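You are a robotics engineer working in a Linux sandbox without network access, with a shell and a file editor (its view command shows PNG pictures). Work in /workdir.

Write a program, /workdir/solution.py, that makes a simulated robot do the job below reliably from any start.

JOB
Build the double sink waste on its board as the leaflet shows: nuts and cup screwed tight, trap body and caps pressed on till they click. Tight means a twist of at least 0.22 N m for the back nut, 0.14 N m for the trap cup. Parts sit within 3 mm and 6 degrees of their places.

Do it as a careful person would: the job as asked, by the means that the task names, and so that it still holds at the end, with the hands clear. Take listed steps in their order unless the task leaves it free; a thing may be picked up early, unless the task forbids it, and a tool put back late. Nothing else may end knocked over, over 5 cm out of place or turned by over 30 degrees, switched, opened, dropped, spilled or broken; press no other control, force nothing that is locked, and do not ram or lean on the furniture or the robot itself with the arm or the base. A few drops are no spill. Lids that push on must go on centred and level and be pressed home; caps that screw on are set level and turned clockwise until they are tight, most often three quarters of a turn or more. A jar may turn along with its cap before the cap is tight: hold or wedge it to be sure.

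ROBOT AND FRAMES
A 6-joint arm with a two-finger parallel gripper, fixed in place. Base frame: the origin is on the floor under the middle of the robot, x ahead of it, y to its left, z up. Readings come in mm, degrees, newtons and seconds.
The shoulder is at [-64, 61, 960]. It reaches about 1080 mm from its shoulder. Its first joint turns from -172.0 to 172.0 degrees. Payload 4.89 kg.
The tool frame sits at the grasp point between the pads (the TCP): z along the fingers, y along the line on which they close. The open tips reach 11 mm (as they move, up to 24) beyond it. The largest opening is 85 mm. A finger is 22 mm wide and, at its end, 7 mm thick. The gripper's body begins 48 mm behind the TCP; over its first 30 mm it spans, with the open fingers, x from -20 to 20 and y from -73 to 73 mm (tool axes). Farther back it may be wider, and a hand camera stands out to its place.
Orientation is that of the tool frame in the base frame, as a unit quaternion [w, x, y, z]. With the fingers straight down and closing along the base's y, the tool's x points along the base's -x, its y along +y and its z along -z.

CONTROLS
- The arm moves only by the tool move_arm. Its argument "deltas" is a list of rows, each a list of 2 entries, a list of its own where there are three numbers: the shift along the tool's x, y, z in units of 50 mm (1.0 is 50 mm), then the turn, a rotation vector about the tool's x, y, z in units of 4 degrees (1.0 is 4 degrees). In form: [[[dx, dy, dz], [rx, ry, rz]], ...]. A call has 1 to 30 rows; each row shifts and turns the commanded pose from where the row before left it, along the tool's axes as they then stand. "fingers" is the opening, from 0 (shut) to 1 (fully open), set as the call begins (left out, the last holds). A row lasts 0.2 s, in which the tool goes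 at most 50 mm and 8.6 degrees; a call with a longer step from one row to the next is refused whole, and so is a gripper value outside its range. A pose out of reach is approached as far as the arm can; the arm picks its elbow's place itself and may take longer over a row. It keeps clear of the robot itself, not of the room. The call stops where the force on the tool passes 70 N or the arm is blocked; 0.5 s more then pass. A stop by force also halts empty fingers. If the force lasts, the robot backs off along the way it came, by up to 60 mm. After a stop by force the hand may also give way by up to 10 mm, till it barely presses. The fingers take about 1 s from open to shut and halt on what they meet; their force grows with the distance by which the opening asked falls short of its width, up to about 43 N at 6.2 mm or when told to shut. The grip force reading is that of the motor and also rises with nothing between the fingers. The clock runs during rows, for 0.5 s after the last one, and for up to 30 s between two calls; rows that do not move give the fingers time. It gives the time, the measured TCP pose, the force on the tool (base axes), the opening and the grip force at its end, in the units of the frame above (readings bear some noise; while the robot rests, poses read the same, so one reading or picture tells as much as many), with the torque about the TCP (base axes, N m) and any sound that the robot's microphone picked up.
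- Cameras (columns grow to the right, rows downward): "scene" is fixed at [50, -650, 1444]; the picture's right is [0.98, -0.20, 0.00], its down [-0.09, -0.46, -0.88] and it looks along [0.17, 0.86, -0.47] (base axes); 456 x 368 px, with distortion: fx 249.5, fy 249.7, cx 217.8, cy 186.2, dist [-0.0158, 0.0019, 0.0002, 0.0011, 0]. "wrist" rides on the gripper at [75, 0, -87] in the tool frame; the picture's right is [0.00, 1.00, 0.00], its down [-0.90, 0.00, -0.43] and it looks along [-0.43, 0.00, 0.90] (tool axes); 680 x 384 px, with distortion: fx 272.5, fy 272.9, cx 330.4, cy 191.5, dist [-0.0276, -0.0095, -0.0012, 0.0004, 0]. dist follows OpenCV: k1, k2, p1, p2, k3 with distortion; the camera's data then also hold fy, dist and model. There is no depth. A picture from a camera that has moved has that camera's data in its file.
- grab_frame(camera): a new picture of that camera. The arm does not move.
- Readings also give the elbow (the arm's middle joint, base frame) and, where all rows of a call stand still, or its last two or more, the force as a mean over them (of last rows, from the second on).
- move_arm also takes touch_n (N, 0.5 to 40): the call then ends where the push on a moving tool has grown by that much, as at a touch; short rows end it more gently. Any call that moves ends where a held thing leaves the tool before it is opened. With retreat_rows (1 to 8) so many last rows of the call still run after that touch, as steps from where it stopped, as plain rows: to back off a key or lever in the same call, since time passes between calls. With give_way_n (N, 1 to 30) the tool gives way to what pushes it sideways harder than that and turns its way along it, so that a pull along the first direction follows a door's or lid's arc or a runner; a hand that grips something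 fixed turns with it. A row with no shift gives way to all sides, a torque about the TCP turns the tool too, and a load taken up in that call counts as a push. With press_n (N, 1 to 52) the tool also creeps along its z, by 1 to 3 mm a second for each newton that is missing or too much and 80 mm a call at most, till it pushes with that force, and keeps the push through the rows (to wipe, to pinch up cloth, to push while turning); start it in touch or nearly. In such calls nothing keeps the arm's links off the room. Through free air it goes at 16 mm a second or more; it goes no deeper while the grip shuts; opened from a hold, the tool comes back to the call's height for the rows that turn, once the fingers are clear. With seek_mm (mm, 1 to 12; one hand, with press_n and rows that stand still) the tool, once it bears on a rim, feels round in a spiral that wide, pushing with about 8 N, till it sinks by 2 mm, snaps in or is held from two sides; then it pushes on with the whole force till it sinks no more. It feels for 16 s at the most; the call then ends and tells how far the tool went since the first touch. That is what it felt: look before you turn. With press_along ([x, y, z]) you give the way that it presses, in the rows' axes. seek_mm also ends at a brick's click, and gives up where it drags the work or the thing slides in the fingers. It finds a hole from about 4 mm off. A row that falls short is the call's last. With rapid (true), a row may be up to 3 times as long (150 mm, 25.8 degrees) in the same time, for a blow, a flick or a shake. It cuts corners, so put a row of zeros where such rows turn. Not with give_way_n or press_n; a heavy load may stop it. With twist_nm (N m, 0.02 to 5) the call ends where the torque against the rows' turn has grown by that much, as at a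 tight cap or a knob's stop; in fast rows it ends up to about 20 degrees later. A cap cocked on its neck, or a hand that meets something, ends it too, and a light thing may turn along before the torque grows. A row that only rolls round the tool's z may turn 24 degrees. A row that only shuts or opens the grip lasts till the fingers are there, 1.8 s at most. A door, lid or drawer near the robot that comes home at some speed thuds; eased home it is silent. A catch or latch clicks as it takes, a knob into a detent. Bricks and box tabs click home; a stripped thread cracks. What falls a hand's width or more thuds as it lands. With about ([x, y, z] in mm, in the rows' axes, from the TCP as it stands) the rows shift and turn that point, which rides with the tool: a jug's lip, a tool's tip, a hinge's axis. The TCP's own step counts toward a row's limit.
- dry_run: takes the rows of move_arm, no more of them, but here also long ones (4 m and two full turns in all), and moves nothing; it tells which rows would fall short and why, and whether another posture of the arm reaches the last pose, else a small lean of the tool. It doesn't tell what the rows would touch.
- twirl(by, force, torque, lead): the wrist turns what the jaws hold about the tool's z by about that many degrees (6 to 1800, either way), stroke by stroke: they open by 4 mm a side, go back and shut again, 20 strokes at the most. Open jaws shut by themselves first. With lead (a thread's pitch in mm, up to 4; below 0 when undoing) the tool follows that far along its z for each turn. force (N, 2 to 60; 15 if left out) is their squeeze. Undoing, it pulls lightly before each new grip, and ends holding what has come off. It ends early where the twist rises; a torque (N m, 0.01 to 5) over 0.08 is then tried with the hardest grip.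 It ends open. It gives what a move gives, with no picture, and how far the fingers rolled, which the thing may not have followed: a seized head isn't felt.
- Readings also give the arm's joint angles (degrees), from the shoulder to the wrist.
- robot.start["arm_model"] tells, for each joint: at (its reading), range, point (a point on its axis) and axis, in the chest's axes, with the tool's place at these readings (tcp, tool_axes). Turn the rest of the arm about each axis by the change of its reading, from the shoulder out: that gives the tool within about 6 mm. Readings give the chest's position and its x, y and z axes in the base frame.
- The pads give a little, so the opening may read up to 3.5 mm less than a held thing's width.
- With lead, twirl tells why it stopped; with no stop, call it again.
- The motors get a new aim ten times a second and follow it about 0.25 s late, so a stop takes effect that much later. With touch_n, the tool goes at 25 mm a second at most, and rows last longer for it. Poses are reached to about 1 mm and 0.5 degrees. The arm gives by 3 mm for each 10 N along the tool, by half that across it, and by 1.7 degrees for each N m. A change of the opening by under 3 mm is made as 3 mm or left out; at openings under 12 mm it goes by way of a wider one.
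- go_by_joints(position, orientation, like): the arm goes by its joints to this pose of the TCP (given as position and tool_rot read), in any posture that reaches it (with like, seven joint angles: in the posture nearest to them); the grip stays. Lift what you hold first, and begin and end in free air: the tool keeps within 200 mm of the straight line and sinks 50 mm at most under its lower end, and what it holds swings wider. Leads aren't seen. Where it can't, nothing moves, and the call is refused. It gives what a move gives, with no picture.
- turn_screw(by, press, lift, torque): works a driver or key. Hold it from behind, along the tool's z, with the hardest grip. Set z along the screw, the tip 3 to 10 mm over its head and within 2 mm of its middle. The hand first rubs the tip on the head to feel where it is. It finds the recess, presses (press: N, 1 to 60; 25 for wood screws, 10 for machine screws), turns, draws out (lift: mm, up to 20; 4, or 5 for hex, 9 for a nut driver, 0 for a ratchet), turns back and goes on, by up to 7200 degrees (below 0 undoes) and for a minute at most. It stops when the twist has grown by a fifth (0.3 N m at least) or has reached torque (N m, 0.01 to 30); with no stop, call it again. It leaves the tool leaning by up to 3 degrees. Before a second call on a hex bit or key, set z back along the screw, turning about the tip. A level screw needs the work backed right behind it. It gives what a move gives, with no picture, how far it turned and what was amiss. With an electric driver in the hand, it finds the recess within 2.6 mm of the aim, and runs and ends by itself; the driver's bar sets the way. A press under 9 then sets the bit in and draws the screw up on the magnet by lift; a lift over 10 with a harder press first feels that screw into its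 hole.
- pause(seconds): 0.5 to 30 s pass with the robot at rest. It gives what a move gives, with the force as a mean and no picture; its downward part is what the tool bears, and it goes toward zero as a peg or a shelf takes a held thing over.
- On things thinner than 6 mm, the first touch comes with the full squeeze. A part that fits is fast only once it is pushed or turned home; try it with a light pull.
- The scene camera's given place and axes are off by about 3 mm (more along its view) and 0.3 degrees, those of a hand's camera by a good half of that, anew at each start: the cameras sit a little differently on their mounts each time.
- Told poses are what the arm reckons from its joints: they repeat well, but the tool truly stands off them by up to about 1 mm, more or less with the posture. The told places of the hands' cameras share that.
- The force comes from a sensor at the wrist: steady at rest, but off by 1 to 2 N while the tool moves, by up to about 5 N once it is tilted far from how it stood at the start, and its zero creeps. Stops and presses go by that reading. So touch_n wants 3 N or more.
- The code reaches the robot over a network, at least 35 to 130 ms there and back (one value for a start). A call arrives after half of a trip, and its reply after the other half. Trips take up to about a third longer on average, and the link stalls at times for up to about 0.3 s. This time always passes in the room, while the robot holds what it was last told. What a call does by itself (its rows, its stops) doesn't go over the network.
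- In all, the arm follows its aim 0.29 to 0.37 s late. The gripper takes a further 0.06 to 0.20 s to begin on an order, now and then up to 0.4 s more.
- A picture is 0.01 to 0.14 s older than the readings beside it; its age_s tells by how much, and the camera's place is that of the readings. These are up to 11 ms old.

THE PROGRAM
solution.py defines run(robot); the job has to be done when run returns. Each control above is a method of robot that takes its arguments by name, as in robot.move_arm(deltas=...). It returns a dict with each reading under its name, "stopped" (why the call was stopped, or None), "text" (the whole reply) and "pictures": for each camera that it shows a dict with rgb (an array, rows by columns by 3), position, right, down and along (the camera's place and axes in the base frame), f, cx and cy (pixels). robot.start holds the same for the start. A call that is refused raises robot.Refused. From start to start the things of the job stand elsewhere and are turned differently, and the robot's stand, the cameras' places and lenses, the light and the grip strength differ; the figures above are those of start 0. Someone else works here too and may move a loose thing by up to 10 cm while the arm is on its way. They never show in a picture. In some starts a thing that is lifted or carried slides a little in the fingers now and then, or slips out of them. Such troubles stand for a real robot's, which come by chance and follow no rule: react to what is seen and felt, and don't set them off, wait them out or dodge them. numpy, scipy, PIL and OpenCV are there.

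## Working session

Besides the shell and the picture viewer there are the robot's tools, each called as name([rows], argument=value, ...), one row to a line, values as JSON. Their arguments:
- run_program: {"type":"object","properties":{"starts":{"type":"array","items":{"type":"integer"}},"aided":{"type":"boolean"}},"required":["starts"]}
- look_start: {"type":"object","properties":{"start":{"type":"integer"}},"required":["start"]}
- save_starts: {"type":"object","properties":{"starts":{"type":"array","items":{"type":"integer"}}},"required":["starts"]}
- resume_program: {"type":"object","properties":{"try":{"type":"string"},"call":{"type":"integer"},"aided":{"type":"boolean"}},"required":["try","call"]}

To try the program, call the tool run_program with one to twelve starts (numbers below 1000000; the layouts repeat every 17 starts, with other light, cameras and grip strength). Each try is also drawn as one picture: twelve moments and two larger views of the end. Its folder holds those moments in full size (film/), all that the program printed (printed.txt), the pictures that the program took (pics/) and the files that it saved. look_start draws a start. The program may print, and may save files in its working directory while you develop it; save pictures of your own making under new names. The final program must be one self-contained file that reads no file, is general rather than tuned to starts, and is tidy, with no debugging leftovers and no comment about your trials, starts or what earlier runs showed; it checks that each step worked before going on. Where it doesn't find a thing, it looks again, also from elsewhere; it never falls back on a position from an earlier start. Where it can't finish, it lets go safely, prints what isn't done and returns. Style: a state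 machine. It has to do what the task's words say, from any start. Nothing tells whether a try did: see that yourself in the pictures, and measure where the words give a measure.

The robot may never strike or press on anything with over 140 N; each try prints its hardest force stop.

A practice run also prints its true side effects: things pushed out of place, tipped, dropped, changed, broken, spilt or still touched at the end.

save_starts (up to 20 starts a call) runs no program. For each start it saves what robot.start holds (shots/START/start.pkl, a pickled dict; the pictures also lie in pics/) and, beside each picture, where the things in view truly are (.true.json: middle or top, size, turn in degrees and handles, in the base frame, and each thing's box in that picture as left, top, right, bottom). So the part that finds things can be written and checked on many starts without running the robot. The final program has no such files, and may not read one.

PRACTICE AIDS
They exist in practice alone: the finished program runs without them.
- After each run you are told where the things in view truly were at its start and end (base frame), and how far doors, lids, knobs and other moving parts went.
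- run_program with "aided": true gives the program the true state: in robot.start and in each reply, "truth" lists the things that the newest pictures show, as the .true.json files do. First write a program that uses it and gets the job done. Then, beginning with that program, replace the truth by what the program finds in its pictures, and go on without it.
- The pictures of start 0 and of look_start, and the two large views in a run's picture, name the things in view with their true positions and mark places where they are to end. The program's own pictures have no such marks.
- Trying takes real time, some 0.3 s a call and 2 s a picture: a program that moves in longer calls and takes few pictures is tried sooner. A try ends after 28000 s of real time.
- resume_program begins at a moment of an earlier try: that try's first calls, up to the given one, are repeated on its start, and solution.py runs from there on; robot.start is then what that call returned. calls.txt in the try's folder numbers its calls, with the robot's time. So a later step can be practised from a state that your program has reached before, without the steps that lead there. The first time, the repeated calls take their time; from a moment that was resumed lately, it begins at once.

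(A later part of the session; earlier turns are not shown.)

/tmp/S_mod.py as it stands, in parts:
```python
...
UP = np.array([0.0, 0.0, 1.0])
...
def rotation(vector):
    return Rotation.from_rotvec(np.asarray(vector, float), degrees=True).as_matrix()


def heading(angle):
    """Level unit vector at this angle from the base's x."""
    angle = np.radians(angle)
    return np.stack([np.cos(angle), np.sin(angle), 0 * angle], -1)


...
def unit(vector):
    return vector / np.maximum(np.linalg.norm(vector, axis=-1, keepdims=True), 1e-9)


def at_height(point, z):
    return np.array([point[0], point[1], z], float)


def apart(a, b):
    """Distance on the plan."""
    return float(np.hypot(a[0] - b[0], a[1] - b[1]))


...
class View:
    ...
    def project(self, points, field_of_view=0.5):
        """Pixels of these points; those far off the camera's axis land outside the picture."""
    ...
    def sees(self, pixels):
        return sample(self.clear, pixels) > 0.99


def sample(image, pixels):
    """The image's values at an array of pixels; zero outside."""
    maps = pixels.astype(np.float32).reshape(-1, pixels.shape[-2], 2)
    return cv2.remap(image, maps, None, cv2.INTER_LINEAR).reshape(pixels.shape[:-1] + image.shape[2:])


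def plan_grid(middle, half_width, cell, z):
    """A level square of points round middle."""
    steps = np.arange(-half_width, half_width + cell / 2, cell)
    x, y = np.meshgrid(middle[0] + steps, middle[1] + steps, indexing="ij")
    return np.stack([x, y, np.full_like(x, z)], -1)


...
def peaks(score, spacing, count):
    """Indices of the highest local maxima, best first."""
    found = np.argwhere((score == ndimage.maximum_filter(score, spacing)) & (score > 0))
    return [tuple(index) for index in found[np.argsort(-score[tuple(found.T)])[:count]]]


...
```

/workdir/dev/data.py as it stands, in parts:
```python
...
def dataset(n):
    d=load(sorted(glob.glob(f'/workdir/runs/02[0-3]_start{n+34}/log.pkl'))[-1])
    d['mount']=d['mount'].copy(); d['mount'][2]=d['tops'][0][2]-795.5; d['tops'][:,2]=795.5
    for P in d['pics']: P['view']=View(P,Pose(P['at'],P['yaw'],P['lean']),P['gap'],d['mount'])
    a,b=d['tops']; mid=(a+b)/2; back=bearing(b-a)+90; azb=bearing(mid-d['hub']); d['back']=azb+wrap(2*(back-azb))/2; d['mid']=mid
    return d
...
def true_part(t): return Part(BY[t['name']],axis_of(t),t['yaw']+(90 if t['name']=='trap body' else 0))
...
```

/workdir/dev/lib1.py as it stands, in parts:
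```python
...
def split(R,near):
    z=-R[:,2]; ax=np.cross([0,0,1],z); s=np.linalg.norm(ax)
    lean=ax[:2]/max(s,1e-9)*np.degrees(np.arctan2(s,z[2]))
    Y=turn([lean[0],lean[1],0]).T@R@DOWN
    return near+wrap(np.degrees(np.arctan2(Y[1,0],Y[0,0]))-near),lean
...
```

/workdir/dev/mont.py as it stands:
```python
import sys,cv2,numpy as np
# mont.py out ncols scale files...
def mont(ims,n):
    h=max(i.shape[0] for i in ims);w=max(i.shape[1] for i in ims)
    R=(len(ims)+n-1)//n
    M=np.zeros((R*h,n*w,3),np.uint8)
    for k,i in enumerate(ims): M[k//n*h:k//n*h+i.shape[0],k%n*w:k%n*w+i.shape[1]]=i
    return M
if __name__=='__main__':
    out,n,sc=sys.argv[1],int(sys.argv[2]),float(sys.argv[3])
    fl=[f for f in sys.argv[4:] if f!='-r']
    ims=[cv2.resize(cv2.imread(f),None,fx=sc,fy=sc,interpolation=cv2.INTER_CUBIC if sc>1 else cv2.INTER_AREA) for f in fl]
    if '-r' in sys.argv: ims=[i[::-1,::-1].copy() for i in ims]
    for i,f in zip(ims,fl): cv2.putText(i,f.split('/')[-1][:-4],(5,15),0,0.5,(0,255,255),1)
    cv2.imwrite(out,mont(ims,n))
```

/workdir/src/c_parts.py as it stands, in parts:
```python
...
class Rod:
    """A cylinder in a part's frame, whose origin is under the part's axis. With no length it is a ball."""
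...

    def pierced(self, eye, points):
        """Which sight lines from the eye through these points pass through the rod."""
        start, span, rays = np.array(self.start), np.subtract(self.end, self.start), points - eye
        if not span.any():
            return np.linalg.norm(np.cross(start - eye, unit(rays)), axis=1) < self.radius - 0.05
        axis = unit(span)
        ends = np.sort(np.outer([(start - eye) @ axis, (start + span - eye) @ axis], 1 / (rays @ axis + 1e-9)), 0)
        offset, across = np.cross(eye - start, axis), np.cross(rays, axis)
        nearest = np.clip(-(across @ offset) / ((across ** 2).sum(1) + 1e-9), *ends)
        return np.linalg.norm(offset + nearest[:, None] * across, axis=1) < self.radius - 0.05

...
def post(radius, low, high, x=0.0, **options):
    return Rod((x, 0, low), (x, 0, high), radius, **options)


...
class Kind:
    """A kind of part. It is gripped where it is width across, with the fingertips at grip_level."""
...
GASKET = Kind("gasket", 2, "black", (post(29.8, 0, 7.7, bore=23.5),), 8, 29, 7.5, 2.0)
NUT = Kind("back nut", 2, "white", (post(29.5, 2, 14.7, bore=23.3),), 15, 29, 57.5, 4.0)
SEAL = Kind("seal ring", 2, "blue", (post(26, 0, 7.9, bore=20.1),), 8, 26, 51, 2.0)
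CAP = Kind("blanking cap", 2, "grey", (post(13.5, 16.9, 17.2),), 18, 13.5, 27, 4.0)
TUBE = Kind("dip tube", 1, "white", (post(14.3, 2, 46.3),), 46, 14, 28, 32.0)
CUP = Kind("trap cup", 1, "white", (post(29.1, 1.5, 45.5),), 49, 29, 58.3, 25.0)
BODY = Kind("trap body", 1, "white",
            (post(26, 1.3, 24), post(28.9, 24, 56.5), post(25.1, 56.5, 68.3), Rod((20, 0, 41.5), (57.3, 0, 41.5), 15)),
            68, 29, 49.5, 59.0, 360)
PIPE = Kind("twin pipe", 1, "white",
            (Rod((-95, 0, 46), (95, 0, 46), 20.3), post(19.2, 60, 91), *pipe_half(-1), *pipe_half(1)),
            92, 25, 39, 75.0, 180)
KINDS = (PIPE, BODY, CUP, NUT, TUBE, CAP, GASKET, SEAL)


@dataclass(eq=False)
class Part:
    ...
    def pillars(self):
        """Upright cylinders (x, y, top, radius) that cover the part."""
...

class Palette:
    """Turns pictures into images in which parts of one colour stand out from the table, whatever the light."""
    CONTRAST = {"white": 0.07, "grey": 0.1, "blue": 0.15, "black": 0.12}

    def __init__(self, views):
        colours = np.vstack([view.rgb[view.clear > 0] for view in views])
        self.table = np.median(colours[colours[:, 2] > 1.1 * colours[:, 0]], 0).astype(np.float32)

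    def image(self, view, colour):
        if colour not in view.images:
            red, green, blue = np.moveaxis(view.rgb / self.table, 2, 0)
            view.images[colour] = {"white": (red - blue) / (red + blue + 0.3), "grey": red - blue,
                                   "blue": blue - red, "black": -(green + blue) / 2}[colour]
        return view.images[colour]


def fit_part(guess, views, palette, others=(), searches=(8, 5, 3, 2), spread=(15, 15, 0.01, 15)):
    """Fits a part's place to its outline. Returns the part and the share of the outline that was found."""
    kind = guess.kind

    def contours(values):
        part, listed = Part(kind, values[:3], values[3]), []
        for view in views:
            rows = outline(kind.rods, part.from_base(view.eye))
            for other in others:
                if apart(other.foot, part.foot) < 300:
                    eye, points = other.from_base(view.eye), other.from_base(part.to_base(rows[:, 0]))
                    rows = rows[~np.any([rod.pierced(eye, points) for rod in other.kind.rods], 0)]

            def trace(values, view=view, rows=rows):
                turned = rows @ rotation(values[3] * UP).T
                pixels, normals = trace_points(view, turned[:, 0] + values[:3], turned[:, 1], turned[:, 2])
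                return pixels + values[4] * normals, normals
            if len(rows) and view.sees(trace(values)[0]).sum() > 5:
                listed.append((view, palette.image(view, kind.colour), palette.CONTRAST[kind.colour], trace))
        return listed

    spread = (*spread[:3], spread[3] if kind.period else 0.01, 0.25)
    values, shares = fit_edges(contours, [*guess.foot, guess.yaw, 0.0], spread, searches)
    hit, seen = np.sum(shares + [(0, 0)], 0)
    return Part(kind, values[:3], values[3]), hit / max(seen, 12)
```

View /workdir/pics/m.png

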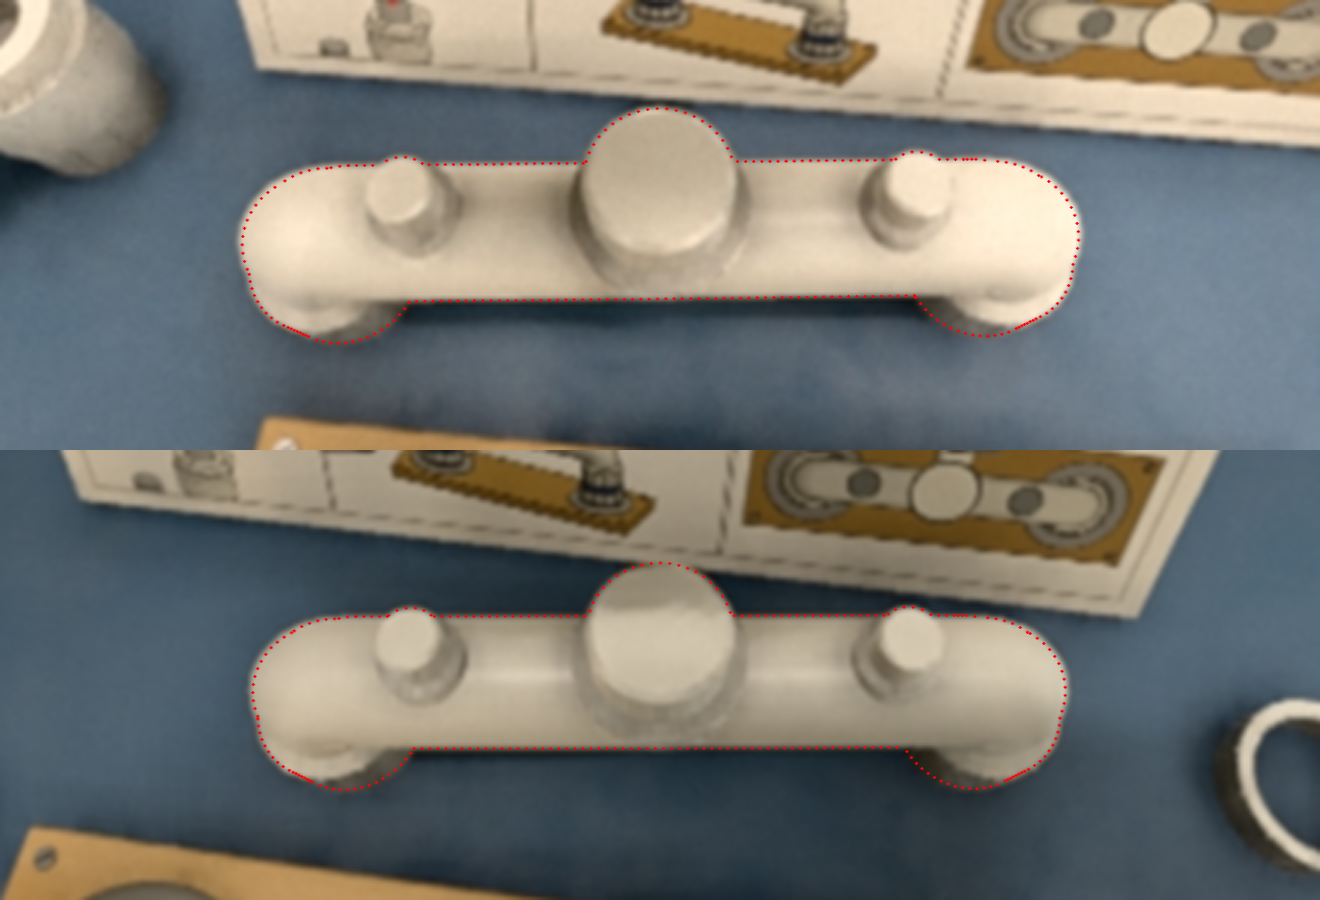

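```bash
cd /workdir && python3 - <<'E'
p='/workdir/src/c_parts.py'; s=open(p).read()
s=s.replace('''    def pierced(self, eye, points):''','''    def holds(self, points):
        """Which of these points lie in the rod's material."""
        span, offset = np.subtract(self.end, self.start), points - self.start
        along = offset @ unit(span)
        radius = np.linalg.norm(offset - along[..., None] * unit(span), axis=-1)
        return (radius <= self.radius) & (radius >= self.bore) & (along >= 0) & (along <= np.linalg.norm(span))

    def pierced(self, eye, points):''')
s=s.replace('''(post(26, 1.3, 24), post(28.9, 24, 56.5), post(25.1, 56.5, 68.3), Rod((20, 0, 41.5), (57.3, 0, 41.5), 15)),''','''(post(28.9, 24, 56.5), post(26, 1.3, 24), post(25.1, 56.5, 68.3), Rod((20, 0, 41.5), (57.3, 0, 41.5), 15)),''')
s=s.replace("KINDS = (PIPE, BODY, CUP, NUT, TUBE, CAP, GASKET, SEAL)\n",'''KINDS = (PIPE, BODY, CUP, NUT, TUBE, CAP, GASKET, SEAL)
WASTE = Kind("waste", 2, "white", (post(42, 0, 22), post(23, 22, 47), post(19.5, 47, 77)), 77, 42, 39, 60.0)
BOARD_HEIGHT = 18.0
''')
a=s.index('class Palette'); b=s.index('def fit_part')
s=s[:a]+'''def ramp(values, low, high):
    return np.clip((values - low) / (high - low), 0, 1)


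class Palette:
    """Turns pictures into images in which parts of one colour stand out, whatever the light."""
    CONTRAST = {"white": 0.14, "grey": 0.1, "blue": 0.15, "black": 0.12}

    def __init__(self, view, board_points):
        colours = view.rgb[view.clear > 0]
        self.table = np.median(colours[colours[:, 2] > 1.1 * colours[:, 0]], 0).astype(np.float32)
        wood = sample(view.rgb, view.project(board_points)) / self.table
        self.wood = float(np.percentile(self._warmth(wood[:, 0], wood[:, 2]), 70))

    @staticmethod
    def _warmth(red, blue):
        return (red - blue) / (red + blue + 0.3)

    def image(self, view, name):
        """A colour's name gives its contrast image; with ' area', the likelihood of such a part at each pixel."""
        if not view.images:
            red, green, blue = np.moveaxis(view.rgb / self.table, 2, 0)
            warmth, light = self._warmth(red, blue) / self.wood, (green + blue) / 2
            white = np.minimum(warmth, 1.9 * (1 - warmth))
            black = ramp(-light, -0.55, -0.3)
            pale = np.maximum(ramp(white, 0.1, 0.28), ramp(-light, -0.35, -0.25))
            view.images = {"white": white, "grey": red - blue, "blue": blue - red, "black": -light,
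                           "white area": pale, "grey area": pale, "black area": black,
                           "blue area": ramp(blue - red, 0.15, 0.45), "not table": ramp(warmth, 0.15, 0.3)}
        return view.images[name]

    def on_plan(self, views, name, grid):
        """For each point of the grid, the least value that the image has there in any view; -1 if unseen."""
        least = np.full(grid.shape[:2], 2, np.float32)
        for view in views:
            pixels = view.project(grid)
            least = np.where(view.sees(pixels), np.minimum(least, sample(self.image(view, name), pixels)), least)
        return np.where(least > 1.5, -1, least)


'''+s[b:]
s+='''
def match(plan, inside, outside):
    """How much better the plan is filled under inside than under outside, with the pattern at each place."""
    def mean(image, kernel):
        return cv2.filter2D(image, -1, kernel.astype(np.float32) / kernel.sum(), borderType=cv2.BORDER_CONSTANT)
    return mean(np.maximum(plan, 0), inside) - mean(np.where(plan < 0, 0.3, plan).astype(np.float32), outside)


def guess_places(kind, views, palette, middle, half_width, count):
    """Places round middle where the views hint at a part of this kind standing at middle's height."""
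    cell = 2.5
    level = (kind.rods[0].start[2] + kind.rods[0].end[2]) / 2
    grid = plan_grid(middle, half_width, cell, middle[2] + level)
    plan = palette.on_plan(views, kind.colour + " area", grid)
    extent = max(np.hypot(*rod.end[:2]) + rod.radius for rod in kind.rods) + 10
    patch = plan_grid((0, 0), cell * np.ceil(extent / cell), cell, level)
    yaws, scores = np.arange(0, kind.period or 1, 5 if kind is PIPE else 15), []
    for yaw in yaws:
        inside = np.any([rod.holds(patch @ rotation(yaw * UP)) for rod in kind.rods], 0)
        margin = cell * ndimage.distance_transform_edt(~inside)
        scores.append(match(plan, inside, (margin > 3) & (margin < 9)))
    best = np.max(scores, 0)
    return [Part(kind, at_height(grid[index], middle[2]), yaws[np.argmax([score[index] for score in scores])])
            for index in peaks(best - 0.25, 9, count)]


def overlap(part, other):
    """How deep two parts' plans reach into each other; below zero, the room between them."""
    mine, theirs = part.pillars(), other.pillars()
    distance = np.linalg.norm(mine[:, None, :2] - theirs[:, :2], axis=-1)
    return (mine[:, None, 3] + theirs[:, 3] - distance).max()


def find_parts(kind, views, palette, middle, half_width, known, least=0.6):
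    """Parts of this kind round middle that are none of the known ones, the clearest first."""
    def is_known(part, others):
        return any(overlap(part, other) > 8 for other in others if other.kind is not WASTE or kind is not PIPE)

    guesses = [guess for guess in guess_places(kind, views, palette, middle, half_width, 40)
               if not is_known(guess, known)]
    fits = []
    for guess in guesses[:kind.count + 4]:
        near = sorted((view for view in views if view.sees(view.project(guess.foot[None]))[0]),
                      key=lambda view: np.linalg.norm(view.eye - guess.foot))[:4]
        fits.append(fit_part(guess, near, palette, known, searches=(6, 4, 2, 2)))
    found = []
    for part, share in sorted(fits, key=lambda fit: -fit[1]):
        if share >= least and not is_known(part, [*known, *found]):
            found.append(part)
    return found


def find_leaflet(views, palette, middle, back):
    """Upright cylinders that cover the leaflet, which leans back behind the board; none if it is not seen."""
    cell, half_width = 4.0, 210.0
    grid = plan_grid(middle + 200 * heading(back), 400, cell, middle[2] + 5)
    plan = palette.on_plan(views, "not table", grid)
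    best_score, best = 0.35, None
    for yaw in back + np.arange(-15, 16, 1.5):
        depth, width = np.moveaxis(plan_grid((0, 0), 252, cell, 0) @ rotation(yaw * UP), 2, 0)[:2]
        inside = (depth > 0) & (depth < 40) & (abs(width) < half_width)
        before = (depth > -14) & (depth < -2) & (abs(width) < half_width)
        beside = (depth > 0) & (depth < 40) & (abs(abs(width) - half_width - 15) < 13)
        score = (match(plan, inside, before) + match(plan, inside, beside)) / 2
        score[(grid - middle) @ heading(back) < 90] = 0
        if score.max() > best_score:
            best_score, best = score.max(), (grid[np.unravel_index(score.argmax(), score.shape)], yaw)
    if best is None:
        return np.zeros((0, 4))
    foot, yaw = best
    return np.array([(*(foot + (depth + 8) * heading(yaw) + width * heading(yaw + 90) + (1.96 * depth + 12) * UP), 10)
                     for depth in np.linspace(0, 128, 12) for width in np.linspace(-203, 203, 30)])

'''
open(p,'w').write(s)
E
cat >> dev/data.py <<'E'
def palette_of(d):
    a,b=d['tops']; return Palette(d['pics'][0]['view'],a+np.linspace(.3,.7,25)[:,None]*(b-a)-57.5*UP)
E
cat > /tmp/sv.py <<'E'
import sys,time; sys.path.insert(0,'/workdir/dev')
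from data import *
for n in range(int(sys.argv[1]),17,2):
    d=dataset(n); V=[P['view'] for P in d['pics'] if P['tag'] in('survey','over')]; pal=palette_of(d); t0=time.time()
    true=[true_part(t) for t in d['things'] if t['name']!='leaflet']
    mid=at_height(d['mid'],720); known=[Part(WASTE,at_height(t,720)) for t in d['tops']]; s=''
    for k in KINDS:
        F=find_parts(k,V,pal,mid,560,known,least=0.3)
        for i,f in enumerate(F):
            near = sorted((view for view in V if view.sees(view.project(f.foot[None]))[0]),key=lambda view: np.linalg.norm(view.eye - f.foot))[:4]
            q=fit_part(f,near,pal,known,searches=(2,))[1]
            e=min(apart(f.foot,t.foot) for t in true if t.kind is k)
            if i<k.count: s+=' %s %.2f%s'%(k.name.split()[-1][:4],q,'' if e<3 else '!!%.0f'%e)
            else: s+=' [x%.2f]'%q
        if len(F)<k.count: s+=' MISSING '+k.name
        known+=F[:k.count]
    L=find_leaflet(V,pal,mid,d['back']); T=[t for t in d['things'] if t['name']=='leaflet'][0]
    print(n,'%.0fs'%(time.time()-t0),s,'leaf',np.round((L[:30,:3].mean(0)-T['centre'])@rotation(d['back']*UP))[:2] if len(L) else None,flush=True)
E
export OMP_NUM_THREADS=1 OPENBLAS_NUM_THREADS=1
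(python3 /tmp/sv.py 0 > /tmp/d1.txt 2>&1 &  python3 /tmp/sv.py 1 > /tmp/d2.txt 2>&1; wait); cat /tmp/d1.txt /tmp/d2.txt
```

```text
0 24s  pipe 0.60 body 0.94 [x0.37] cup 0.99 nut 0.92 nut 0.92 [x0.17] tube 0.72 cap 1.00 cap 1.00 gask 1.00 gask 0.99 ring 1.00 ring 1.00 leaf [-87.  -0.]
2 19s  pipe 0.77 body 0.98 [x0.31] cup 1.00 nut 0.96 nut 0.91 [x0.16] [x0.34] tube 0.32!!427 [x0.32] [x0.29] cap 1.00 MISSING blanking cap gask 1.00 gask 1.00 ring 1.00 ring 0.98 leaf [-87.  -1.]
4 16s  pipe 0.41 body 0.81 [x0.28] cup 0.96 nut 0.85 nut 0.85 [x0.53] [x0.52] tube 0.86 [x0.57] [x0.47] [x0.32] cap 1.00 cap 1.00 gask 1.00 gask 1.00 ring 0.99 ring 0.96 leaf [-90.   0.]
6 14s  pipe 0.84 body 0.69 [x0.37] cup 1.00 nut 0.98 nut 0.94 [x0.31] [x0.29] tube 0.85 [x0.48] [x0.49] cap 1.00 cap 0.99 [x0.38] gask 1.00 gask 1.00 ring 1.00 ring 0.98 leaf [-90.  -5.]
8 14s  pipe 0.68 body 0.96 [x0.35] cup 1.00 nut 0.97 nut 0.96 [x0.34] [x0.46] tube 0.82 [x0.34] cap 1.00 cap 0.99 gask 1.00 gask 1.00 ring 1.00 ring 1.00 leaf [-86.  -3.]
10 14s  pipe 0.64 body 0.69 [x0.36] cup 0.99 nut 0.98 nut 0.94 [x0.53] [x0.40] tube 0.49 [x0.35] [x0.38] cap 1.00 cap 1.00 [x0.36] gask 1.00 gask 1.00 ring 1.00 ring 0.94 leaf [-86.  -3.]
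12 18s  pipe 0.62 body 1.00 cup 1.00 nut 0.95 nut 0.93 [x0.42] [x0.40] tube 0.70 [x0.32] cap 1.00 cap 1.00 gask 1.00 gask 1.00 ring 1.00 ring 1.00 leaf [-90.  -4.]
14 16s  pipe 0.65 body 0.71 cup 0.99 [x0.48] nut 0.95 nut 0.93 [x0.43] [x0.39] tube 0.81 [x0.38] [x0.39] cap 1.00 cap 1.00 gask 1.00 gask 1.00 ring 0.97 ring 0.95 leaf [-89.   3.]
16 15s  pipe 0.68 body 0.89 [x0.36] cup 0.98 [x0.54] nut 0.95 nut 0.88 [x0.41] [x0.50] tube 0.97 [x0.54] cap 0.99 cap 0.88 [x0.37] [x0.35] gask 1.00 gask 0.99 ring 1.00 ring 0.88 leaf [-88.  -4.]
1 23s  pipe 0.74 body 0.98 [x0.40] cup 1.00 nut 0.99 nut 0.88 [x0.35] [x0.32] tube 0.74 [x0.51] [x0.38] [x0.30] cap 1.00 cap 1.00 [x0.34] gask 1.00 gask 1.00 ring 0.99 ring 0.98 leaf [-89.  -4.]
3 20s  pipe 0.51 body 0.83 cup 1.00 nut 0.90 nut 0.89 [x0.49] [x0.38] tube 0.77 [x0.50] [x0.44] cap 1.00 cap 1.00 gask 1.00 gask 1.00 ring 0.98 ring 0.98 leaf [-85.  -3.]
5 16s  pipe 0.66 [x0.49] body 0.98 [x0.29] cup 0.99 nut 0.96 nut 0.95 [x0.34] [x0.48] tube 0.78 [x0.47] [x0.30] cap 1.00 cap 1.00 [x0.33] gask 1.00 gask 0.99 ring 1.00 ring 0.99 leaf [-91.   1.]
7 15s  pipe 0.73 body 0.72 cup 0.98 nut 0.98 nut 0.86 [x0.22] [x0.40] tube 0.73 [x0.33] [x0.32] cap 0.95 cap 0.96 [x0.49] [x0.35] [x0.35] gask 1.00 gask 0.92 ring 0.98 ring 0.96 leaf [-90.  -1.]
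9 14s  pipe 0.67 body 0.81 cup 0.96 nut 0.88 nut 0.96 [x0.43] [x0.50] tube 0.97 [x0.58] cap 1.00 cap 0.98 [x0.36] [x0.32] gask 1.00 gask 0.97 ring 0.97 ring 0.97 leaf [-88.  -3.]
11 14s  pipe 0.60 [x0.60] body 0.99 [x0.32] cup 0.86 nut 0.96 nut 0.93 [x0.36] [x0.48] [x0.32] tube 1.00!!808 [x0.82] [x0.46] cap 1.00 cap 1.00 [x0.35] [x0.32] gask 1.00 gask 1.00 ring 0.98 ring 0.98 leaf [-87.  -1.]
13 17s  pipe 0.59 [x0.46] body 0.92 [x0.41] cup 0.94 nut 0.94 nut 0.90 [x0.29] [x0.35] tube 0.56 [x0.36] [x0.33] cap 1.00 cap 1.00 gask 1.00 gask 1.00 ring 0.96 ring 0.96 leaf [-87.   0.]
15 15s  pipe 0.55 [x0.48] body 0.65 [x0.31] cup 0.98 nut 0.94 nut 0.93 [x0.49] [x0.41] tube 0.83 [x0.47] [x0.49] cap 0.98 cap 0.94 [x0.38] [x0.30] gask 1.00 gask 0.97 ring 0.99 ring 0.99 leaf [-86.  -3.]
```

```bash
cd /workdir; ls; ls src dev; wc -l src/*; cat src/a_arm.py
```

```text
dev
pics
runs
shots
solution.py
src
start0
dev:
collect.py
data.py
geo.py
hook.py
lib0.py
lib1.py
m.png
m2.png
mont.py
s.png
show.sh
survey.py
t1.py
t2.py
w.png

src:
a_arm.py
b_view.py
c_parts.py
  237 src/a_arm.py
  195 src/b_view.py
  272 src/c_parts.py
  704 total
"""Builds the double sink waste on its board, in the order of the leaflet.

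Lengths are in mm, angles in degrees, forces in N and torques in N m.
"""
from dataclasses import dataclass, field

import cv2
import numpy as np
from scipy import ndimage
from scipy.spatial.transform import Rotation

UP = np.array([0.0, 0.0, 1.0])
FULL_GAP = 85.0
STILL_ROW = [[0, 0, 0], [0, 0, 0]]


class Setback(Exception):
    """A step went wrong in a way that another attempt may mend."""


class Slipped(Setback):
    """The held part has left the fingers."""


class GiveUp(Exception):
    """The job cannot go on."""


# ---------------------------------------------------------------- geometry

def rotation(vector):
    return Rotation.from_rotvec(np.asarray(vector, float), degrees=True).as_matrix()


def heading(angle):
    """Level unit vector at this angle from the base's x."""
    angle = np.radians(angle)
    return np.stack([np.cos(angle), np.sin(angle), 0 * angle], -1)


def bearing(vector):
    return np.degrees(np.arctan2(vector[1], vector[0]))


def wrap(angle):
    return (angle + 180) % 360 - 180


def unit(vector):
    return vector / np.maximum(np.linalg.norm(vector, axis=-1, keepdims=True), 1e-9)


def at_height(point, z):
    return np.array([point[0], point[1], z], float)


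def apart(a, b):
    """Distance on the plan."""
    return float(np.hypot(a[0] - b[0], a[1] - b[1]))


def tip_reach(gap):
    """How far the fingertips stand beyond the TCP at this opening."""
    return np.sqrt(57.15 ** 2 - (gap / 2 - 5) ** 2) - 31.9


def lean_toward(direction, angle):
    """The lean that swings the fingers from straight down toward a direction."""
    return angle * heading(direction - 90)


@dataclass
class Pose:
    """A tool pose: straight down, turned by yaw (not wrapped), then leant by a rotation vector."""
    at: np.ndarray
    yaw: float
    lean: np.ndarray = field(default_factory=lambda: np.zeros(3))

    @property
    def axes(self):
        return rotation(self.lean) @ rotation(self.yaw * UP) @ np.diag([-1.0, 1.0, -1.0])

    def moved(self, shift=0.0, turn=0.0):
        return Pose(self.at + shift, self.yaw + turn, self.lean)

    def placed(self, at):
        return Pose(np.array(at, float), self.yaw, self.lean)

    def raised_to(self, z):
        return self.placed(at_height(self.at, z))

    def toward(self, other, share):
        return Pose(self.at + share * (other.at - self.at), self.yaw + share * (other.yaw - self.yaw),
                    self.lean + share * (other.lean - self.lean))


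# ---------------------------------------------------------------- the arm

class Linkage:
    """The arm's dimensions: what it can reach, and where its links then are."""
    ROLL_LIMIT = 168.0

    def __init__(self, start):
        model = start["arm_model"]
        point, axis = np.array(model["point"]), np.array(model["axis"])
        self.hub = np.array(start["chest position"]) + point[0]
        self.upper_arm = np.linalg.norm(np.cross(point[3] - point[1], axis[1]))
        self.forearm = np.linalg.norm(np.cross(point[4] - point[3], axis[1]))
        self.side_step = (point[5] - point[0]) @ axis[1]
        self.wrist = abs((point[6] - point[5]) @ axis[5])
        self.hand = (np.array(model["tcp"]) - point[5]) @ axis[6]

    def azimuth(self, point):
        return bearing(point - self.hub)

    def swing(self, point):
        """Angle of the first joint that puts the wrist over this point."""
        return self.azimuth(point) - np.degrees(np.arcsin(min(1.0, self.side_step / apart(point, self.hub))))

    def _wrist(self, pose):
        axes = pose.axes
        centre = pose.at - self.hand * axes[:, 2]
        side = heading(self.swing(centre) + 90)
        ahead = unit(np.cross(axes[:, 2], side))
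        roll = np.degrees(np.arctan2(ahead @ axes[:, 1], -ahead @ axes[:, 0]))
        nominal = self.swing(centre) - pose.yaw
        knuckle = centre - self.wrist * ahead
        return centre, knuckle, knuckle - self.side_step * side, nominal + wrap(roll - nominal)

    def spare_reach(self, pose):
        return self.upper_arm + self.forearm - np.linalg.norm(self._wrist(pose)[2] - self.hub)

    def can_reach(self, pose, margin=6.0):
        return self.spare_reach(pose) >= margin and abs(self._wrist(pose)[3]) <= self.ROLL_LIMIT

    def within_reach(self, pose, margin=6.0):
        """The pose, drawn in toward the robot as far as is needed."""
        while self.spare_reach(pose) < margin and apart(pose.at, self.hub) > 350:
            pose = pose.moved(-2 * heading(self.azimuth(pose.at)))
        return pose

    def balls(self, pose, gap):
        """Balls (x, y, z, radius) that cover the hand, its camera, the wrist and the forearm."""
        half, tip = gap / 2, tip_reach(gap)
        hand = [(0, 0, -63, 20), (0, 0, -115, 42), (0, 0, -170, 45), (75, 0, -100, 20)]
        for side in (-1, 1):
            hand += [(x, side * (half + 4), tip - back, 4.5) for x in (-7, 0, 7) for back in (4, 14)]
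            hand += [(0, side * (half + 8), tip - 24, 10), (0, side * (half + 17), tip - 48, 14),
                     (0, side * 27, -63, 20), (0, side * 53, -63, 20), (75, side * 40, -100, 20)]
        hand = np.array(hand, float)
        hand[:, :3] = pose.at + hand[:, :3] @ pose.axes.T
        centre, knuckle, end, _ = self._wrist(pose)
        links = [(*centre, 58), (*knuckle, 58)]
        links += [(*(knuckle + share * (end - knuckle)), 66) for share in (0.5, 1.0)]
        links += [(*(end + share * (self.hub - end)), 58) for share in (0.07, 0.14, 0.21)]
        return np.vstack([hand, links])


class Arm:
    """Absolute moves made of the robot's relative rows, which act on the commanded pose."""

    def __init__(self, robot):
        self.robot = robot
        self.linkage = Linkage(robot.start)
        self.holding = False
        self._read(robot.start)
        self.aim = self.pose

    def _read(self, reply):
        w, x, y, z = reply["tool_rot"]
        self.axes = Rotation.from_quat([x, y, z, w]).as_matrix()
        swing = np.cross(self.axes[:, 2], UP)
        lean = unit(swing) * np.degrees(np.arctan2(np.linalg.norm(swing), -self.axes[2, 2]))
        nominal = reply["joint angles"][0] - reply["joint angles"][-1]
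        yaw = nominal + wrap(bearing(-rotation(-lean) @ self.axes[:, 0]) - nominal)
        self.pose = Pose(np.array(reply["position"], float), yaw, lean)
        self.force = np.array(reply.get("mean force", reply["force"]), float)
        self.twist = reply["moment"][2]
        self.gap = reply["finger_gap"]
        self.stopped = reply["stopped"] or ""
        self.clicked = any(word in str(reply.get("heard", "")) for word in ("snap", "click"))
        self.fell_short = any(key.startswith("out of reach") for key in reply)

    def _send(self, rows, gap=None, **options):
        if gap is not None:
            options["fingers"] = float(np.clip(gap / FULL_GAP, 0, 1))
        self._read(self.robot.move_arm(deltas=rows, **options))
        if self.holding and "left the tool" in self.stopped:
            self.holding = False
            self.aim = self.pose
            raise Slipped("the part slipped out of the fingers")

    def move(self, *goals, step=45.0, turn=8.0, **options):
        """Goes through the goals in straight lines. Tells whether it came to the end unstopped."""
        path = [self.aim]
        for goal in goals:
            start = path[-1]
            angle = np.hypot(goal.yaw - start.yaw, np.linalg.norm(goal.lean - start.lean))
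            count = int(max(1, np.ceil(np.linalg.norm(goal.at - start.at) / step), np.ceil(angle / turn)))
            path += [start.toward(goal, (k + 1) / count) for k in range(count)]
        for first in range(0, len(path) - 1, 30):
            leg = path[first:first + 31]
            rows = [[(a.axes.T @ (b.at - a.at) / 50).tolist(),
                     (Rotation.from_matrix(a.axes.T @ b.axes).as_rotvec(degrees=True) / 4).tolist()]
                    for a, b in zip(leg, leg[1:])]
            self._send(rows, **options)
            if self.stopped or self.fell_short:
                self._aim_after_stop(leg[0], leg[-1])
                return False
            self.aim = leg[-1]
        self._trim_aim("press_n" in options)
        return True

    def _aim_after_stop(self, start, end):
        line = end.at - start.at
        if "row's line" in self.stopped and line @ line > 0.01:
            self.aim = start.toward(end, np.clip((self.pose.at - start.at) @ line / (line @ line), 0, 1))
        else:
            self.aim = self.pose

    def _trim_aim(self, pressed):
        """Keeps the reckoned aim from drifting away from the robot's own."""
        if pressed:
            self.aim = self.aim.raised_to(self.pose.at[2] - 0.3 * self.force[2])
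        elif np.linalg.norm(self.force) < 2 + np.linalg.norm(self.pose.lean) / 15:
            far = np.linalg.norm(self.pose.at - self.aim.at) > 1.6
            self.aim = self.aim.toward(self.pose, 0.2)
            if far:
                self.aim = self.aim.placed(self.pose.at)

    def set_gap(self, gap):
        self.holding = self.holding and gap == 0
        self._send([STILL_ROW] * 2, gap=gap)

    def picture(self):
        return self.robot.grab_frame(camera="wrist")["pictures"]["wrist"]
```

```bash
cd /workdir; cat src/b_view.py
```

```text
# ---------------------------------------------------------------- pictures

class View:
    """One picture with its camera. mount holds the wrist camera's error: a shift and a turn in tool axes."""

    def __init__(self, picture, pose=None, gap=FULL_GAP, mount=np.zeros(6)):
        self.rgb = picture["rgb"].astype(np.float32)
        self.focal = np.array([picture["f"], picture["fy"]])
        self.middle = np.array([picture["cx"], picture["cy"]])
        self.distortion = picture["dist"]
        self.told_eye = np.array(picture["position"], float)
        self.told_axes = np.array([picture["right"], picture["down"], picture["along"]], float).T
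        self.tool_axes = np.eye(3) if pose is None else pose.axes
        self.pose = pose
        self.images = {}
        self.remount(mount)
        self.clear = np.ones(self.rgb.shape[:2], np.float32)
        if pose is not None:
            self._mask_fingers(gap)

    def remount(self, mount):
        self.eye = self.told_eye + self.tool_axes @ mount[:3]
        self.axes = rotation(self.tool_axes @ mount[3:]) @ self.told_axes

    def _mask_fingers(self, gap):
        half, tip = gap / 2, tip_reach(gap)
        outlines = ([(11, half - 0.5, tip), (11, half + 8, tip), (11, half - 0.5, tip - 40), (11, half + 8, tip - 40)],
                    [(10, half, tip - 6), (10, half + 12, tip - 6), (13, half, tip - 50), (13, half + 18, tip - 50)],
                    [(13, half, tip - 40), (13, half + 32, tip - 40), (14, half - 3, -75), (14, 75, -70)])
        for outline in outlines:
            for side in (-1, 1):
                corners = np.array([(way * x, side * y, z) for x, y, z in outline for way in (-1, 1)])
                pixels = self.project(self.pose.at + corners @ self.tool_axes.T, 0.1)
                cv2.fillConvexPoly(self.clear, cv2.convexHull(pixels.astype(np.int32)), 0)
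        self.clear[-20:] = 0
        self.clear = cv2.erode(self.clear, np.ones((3, 3)))

    def project(self, points, field_of_view=0.5):
        """Pixels of these points; those far off the camera's axis land outside the picture."""
        local = (points - self.eye) @ self.axes
        depth = np.maximum(local[..., 2], field_of_view * np.linalg.norm(local, axis=-1))
        x, y = local[..., 0] / depth, local[..., 1] / depth
        k1, k2, p1, p2, k3 = self.distortion
        r2 = np.minimum(x * x + y * y, 2.5)
        gain = 1 + r2 * (k1 + r2 * (k2 + r2 * k3))
        bent = np.stack([x * gain + 2 * p1 * x * y + p2 * (r2 + 2 * x * x),
                         y * gain + p1 * (r2 + 2 * y * y) + 2 * p2 * x * y], -1)
        return bent * self.focal + self.middle

    def sees(self, pixels):
        return sample(self.clear, pixels) > 0.99


def sample(image, pixels):
    """The image's values at an array of pixels; zero outside."""
    maps = pixels.astype(np.float32).reshape(-1, pixels.shape[-2], 2)
    return cv2.remap(image, maps, None, cv2.INTER_LINEAR).reshape(pixels.shape[:-1] + image.shape[2:])


def plan_grid(middle, half_width, cell, z):
    """A level square of points round middle."""
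    steps = np.arange(-half_width, half_width + cell / 2, cell)
    x, y = np.meshgrid(middle[0] + steps, middle[1] + steps, indexing="ij")
    return np.stack([x, y, np.full_like(x, z)], -1)


def ring_kernel(inner, outer, cell):
    radius = np.linalg.norm(plan_grid((0, 0), cell * np.ceil(outer / cell), cell, 0), axis=-1)
    kernel = ((radius >= inner) & (radius <= outer)).astype(np.float32)
    return kernel / kernel.sum()


def peaks(score, spacing, count):
    """Indices of the highest local maxima, best first."""
    found = np.argwhere((score == ndimage.maximum_filter(score, spacing)) & (score > 0))
    return [tuple(index) for index in found[np.argsort(-score[tuple(found.T)])[:count]]]


def find_edges(image, view, pixels, normals, search):
    """Along each outward normal: how far off the image falls most steeply, and by how much."""
    offsets = np.arange(-search - 2.5, search + 2.6, 0.5)
    probes = pixels[:, None] + offsets[:, None] * normals[:, None]
    fall = -ndimage.gaussian_filter1d(sample(image, probes), 1.6, axis=1, order=1, mode="nearest")
    seen = ndimage.minimum_filter1d(view.sees(probes), 9, axis=1)
    summit = (fall >= np.roll(fall, 1, 1)) & (fall > np.roll(fall, -1, 1)) & seen & (abs(offsets) <= search)
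    merit = np.where(summit, fall * (1 - 0.5 * (offsets / search) ** 2), 0)
    best, rows = np.clip(merit.argmax(1), 1, len(offsets) - 2), np.arange(len(pixels))
    before, here, after = fall[rows, best - 1], fall[rows, best], fall[rows, best + 1]
    between = np.clip(0.5 * (before - after) / np.minimum(before - 2 * here + after, -1e-9), -1, 1)
    return offsets[best] + 0.5 * between, np.where(merit[rows, best] > 0, 6 * here, 0), seen[:, len(offsets) // 2]


def fit_edges(contours, guess, spread, searches):
    """Moves the parameters till the model's contours lie on the pictures' edges.

    contours(parameters) lists (view, image, least contrast, trace); trace(parameters) gives the pixels of
    contour points and their outward normals. spread is how far each parameter may stray from the guess.
    Returns the parameters and, for each contour, the share of its visible points that lie on an edge.
    """
    guess, spread = np.array(guess, float), np.array(spread, float)
    values, shares = guess.copy(), []
    for search in searches:
        slopes, misses, shares = [], [], []
        for view, image, contrast, trace in contours(values):
            pixels, normals = trace(values)
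            miss, strength, seen = find_edges(image, view, pixels, normals, search)
            good = seen & (strength > contrast)
            slope = [((trace(values + 0.05 * nudge)[0] - pixels) * normals).sum(1) / 0.05
                     for nudge in np.eye(len(values))]
            trace(values)
            slopes.append(np.array(slope).T[good])
            misses.append(miss[good])
            shares.append((int((good & (abs(miss) < 1.3)).sum()), int(seen.sum())))
        if not slopes:
            break
        slope, miss, change = np.vstack(slopes), np.concatenate(misses), np.zeros(len(values))
        for scale in (search, search / 2, search / 4, search / 4):
            weight = 1 / (1 + ((miss - slope @ change) / max(scale, 0.6)) ** 2) ** 2
            change = np.linalg.solve((slope.T * weight) @ slope + np.diag(1 / spread ** 2),
                                     (slope.T * weight) @ miss + (guess - values) / spread ** 2)
        values = values + change
    for view, image, contrast, trace in contours(values):
        trace(values)
    return values, shares


def trace_points(view, points, along, outward):
    """Pixels and outward normals of contour points, given their tangents and outward directions."""
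    pixels = view.project(points)
    tangent = unit(view.project(points + 0.1 * along) - pixels)
    normals = tangent[:, ::-1] * (1, -1)
    return pixels, normals * np.sign(((view.project(points + 0.1 * outward) - pixels) * normals).sum(1))[:, None]


# ---------------------------------------------------------------- the board

USUAL_TABLE_HEIGHT = 720.0
WASTE_SPACING, WASTE_HEIGHT, BORE_RADIUS = 220.0, 77.0, 16.0


def table_direction(pictures, hub):
    """Azimuth of the blue work table in the first pictures, or None."""
    grid = plan_grid(hub, 1000, 10, USUAL_TABLE_HEIGHT)
    blue = np.zeros(grid.shape[:2], bool)
    for picture in pictures.values():
        view = View(picture)
        colour = sample(view.rgb, view.project(grid)) + 5
        blue |= (colour[..., 2] > 1.2 * colour[..., 0]) & (colour[..., 2] > 40)
    radius = np.linalg.norm((grid - hub)[..., :2], axis=-1)
    blue = ndimage.binary_opening(blue & (radius > 400) & (radius < 1000), np.ones((5, 5)))
    return bearing(unit((grid - hub)[blue][:, :2]).sum(0)) if blue.sum() > 200 else None


def spot_wastes(view):
    """Tops of the two wastes: black bores of the right size and spacing with wood between. None if not seen."""
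    cell = 2.0
    grid = plan_grid(view.pose.at, 520, cell, USUAL_TABLE_HEIGHT + WASTE_HEIGHT)
    pixels = view.project(grid)
    shade = np.log(sample(view.rgb.mean(2), pixels) + 15)
    seen = cv2.erode(view.sees(pixels).astype(np.uint8), np.ones((19, 19)))
    score = cv2.filter2D(shade, -1, ring_kernel(17, 25, cell)) - cv2.filter2D(shade, -1, ring_kernel(0, 13, cell))
    spots = peaks(score * seen, 21, 8)
    best, best_score = None, 0.6
    for k, first in enumerate(spots):
        for second in spots[:k]:
            scale = WASTE_SPACING / apart(grid[first], grid[second])
            tops = view.eye + scale * (np.array([grid[first], grid[second]]) - view.eye)
            between = tops[0] + np.linspace(0.35, 0.65, 15)[:, None] * (tops[1] - tops[0]) - 59 * UP
            red, _, blue = sample(view.rgb, view.project(between)).T
            merit = min(score[first], score[second]) - abs(np.log(scale))
            if 0.8 < scale < 1.25 and (red > 1.5 * blue).mean() > 0.3 and merit > best_score:
                best, best_score = tops, merit
    return best


def calibrate(views, tops):
    """Fits the wastes' tops and the camera's mounting error to the bores' rims in all these views."""
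    angles = np.arange(0, 360, 9.0)

    def contours(_):
        def rim(view, k):
            def trace(values):
                view.remount(values[6:12])
                centre = at_height(values[2 * k:2 * k + 2], values[4])
                return trace_points(view, centre + values[5] * heading(angles), heading(angles + 90), heading(angles))
            return trace
        return [(view, -view.rgb.mean(2), 20, rim(view, k)) for view in views for k in (0, 1)]

    guess = [*tops[0][:2], *tops[1][:2], tops[0][2], BORE_RADIUS] + [0.0] * 6
    spread = [20, 20, 20, 20, 20, 0.5, 2, 2, 0.01, 0.2, 0.2, 0.2]
    values, shares = fit_edges(contours, guess, spread, (14, 10, 6, 3, 2, 2))
    hit, seen = np.sum(shares, 0)
    return np.array([at_height(values[:2], values[4]), at_height(values[2:4], values[4])]), values[6:], hit / max(seen, 1)
```

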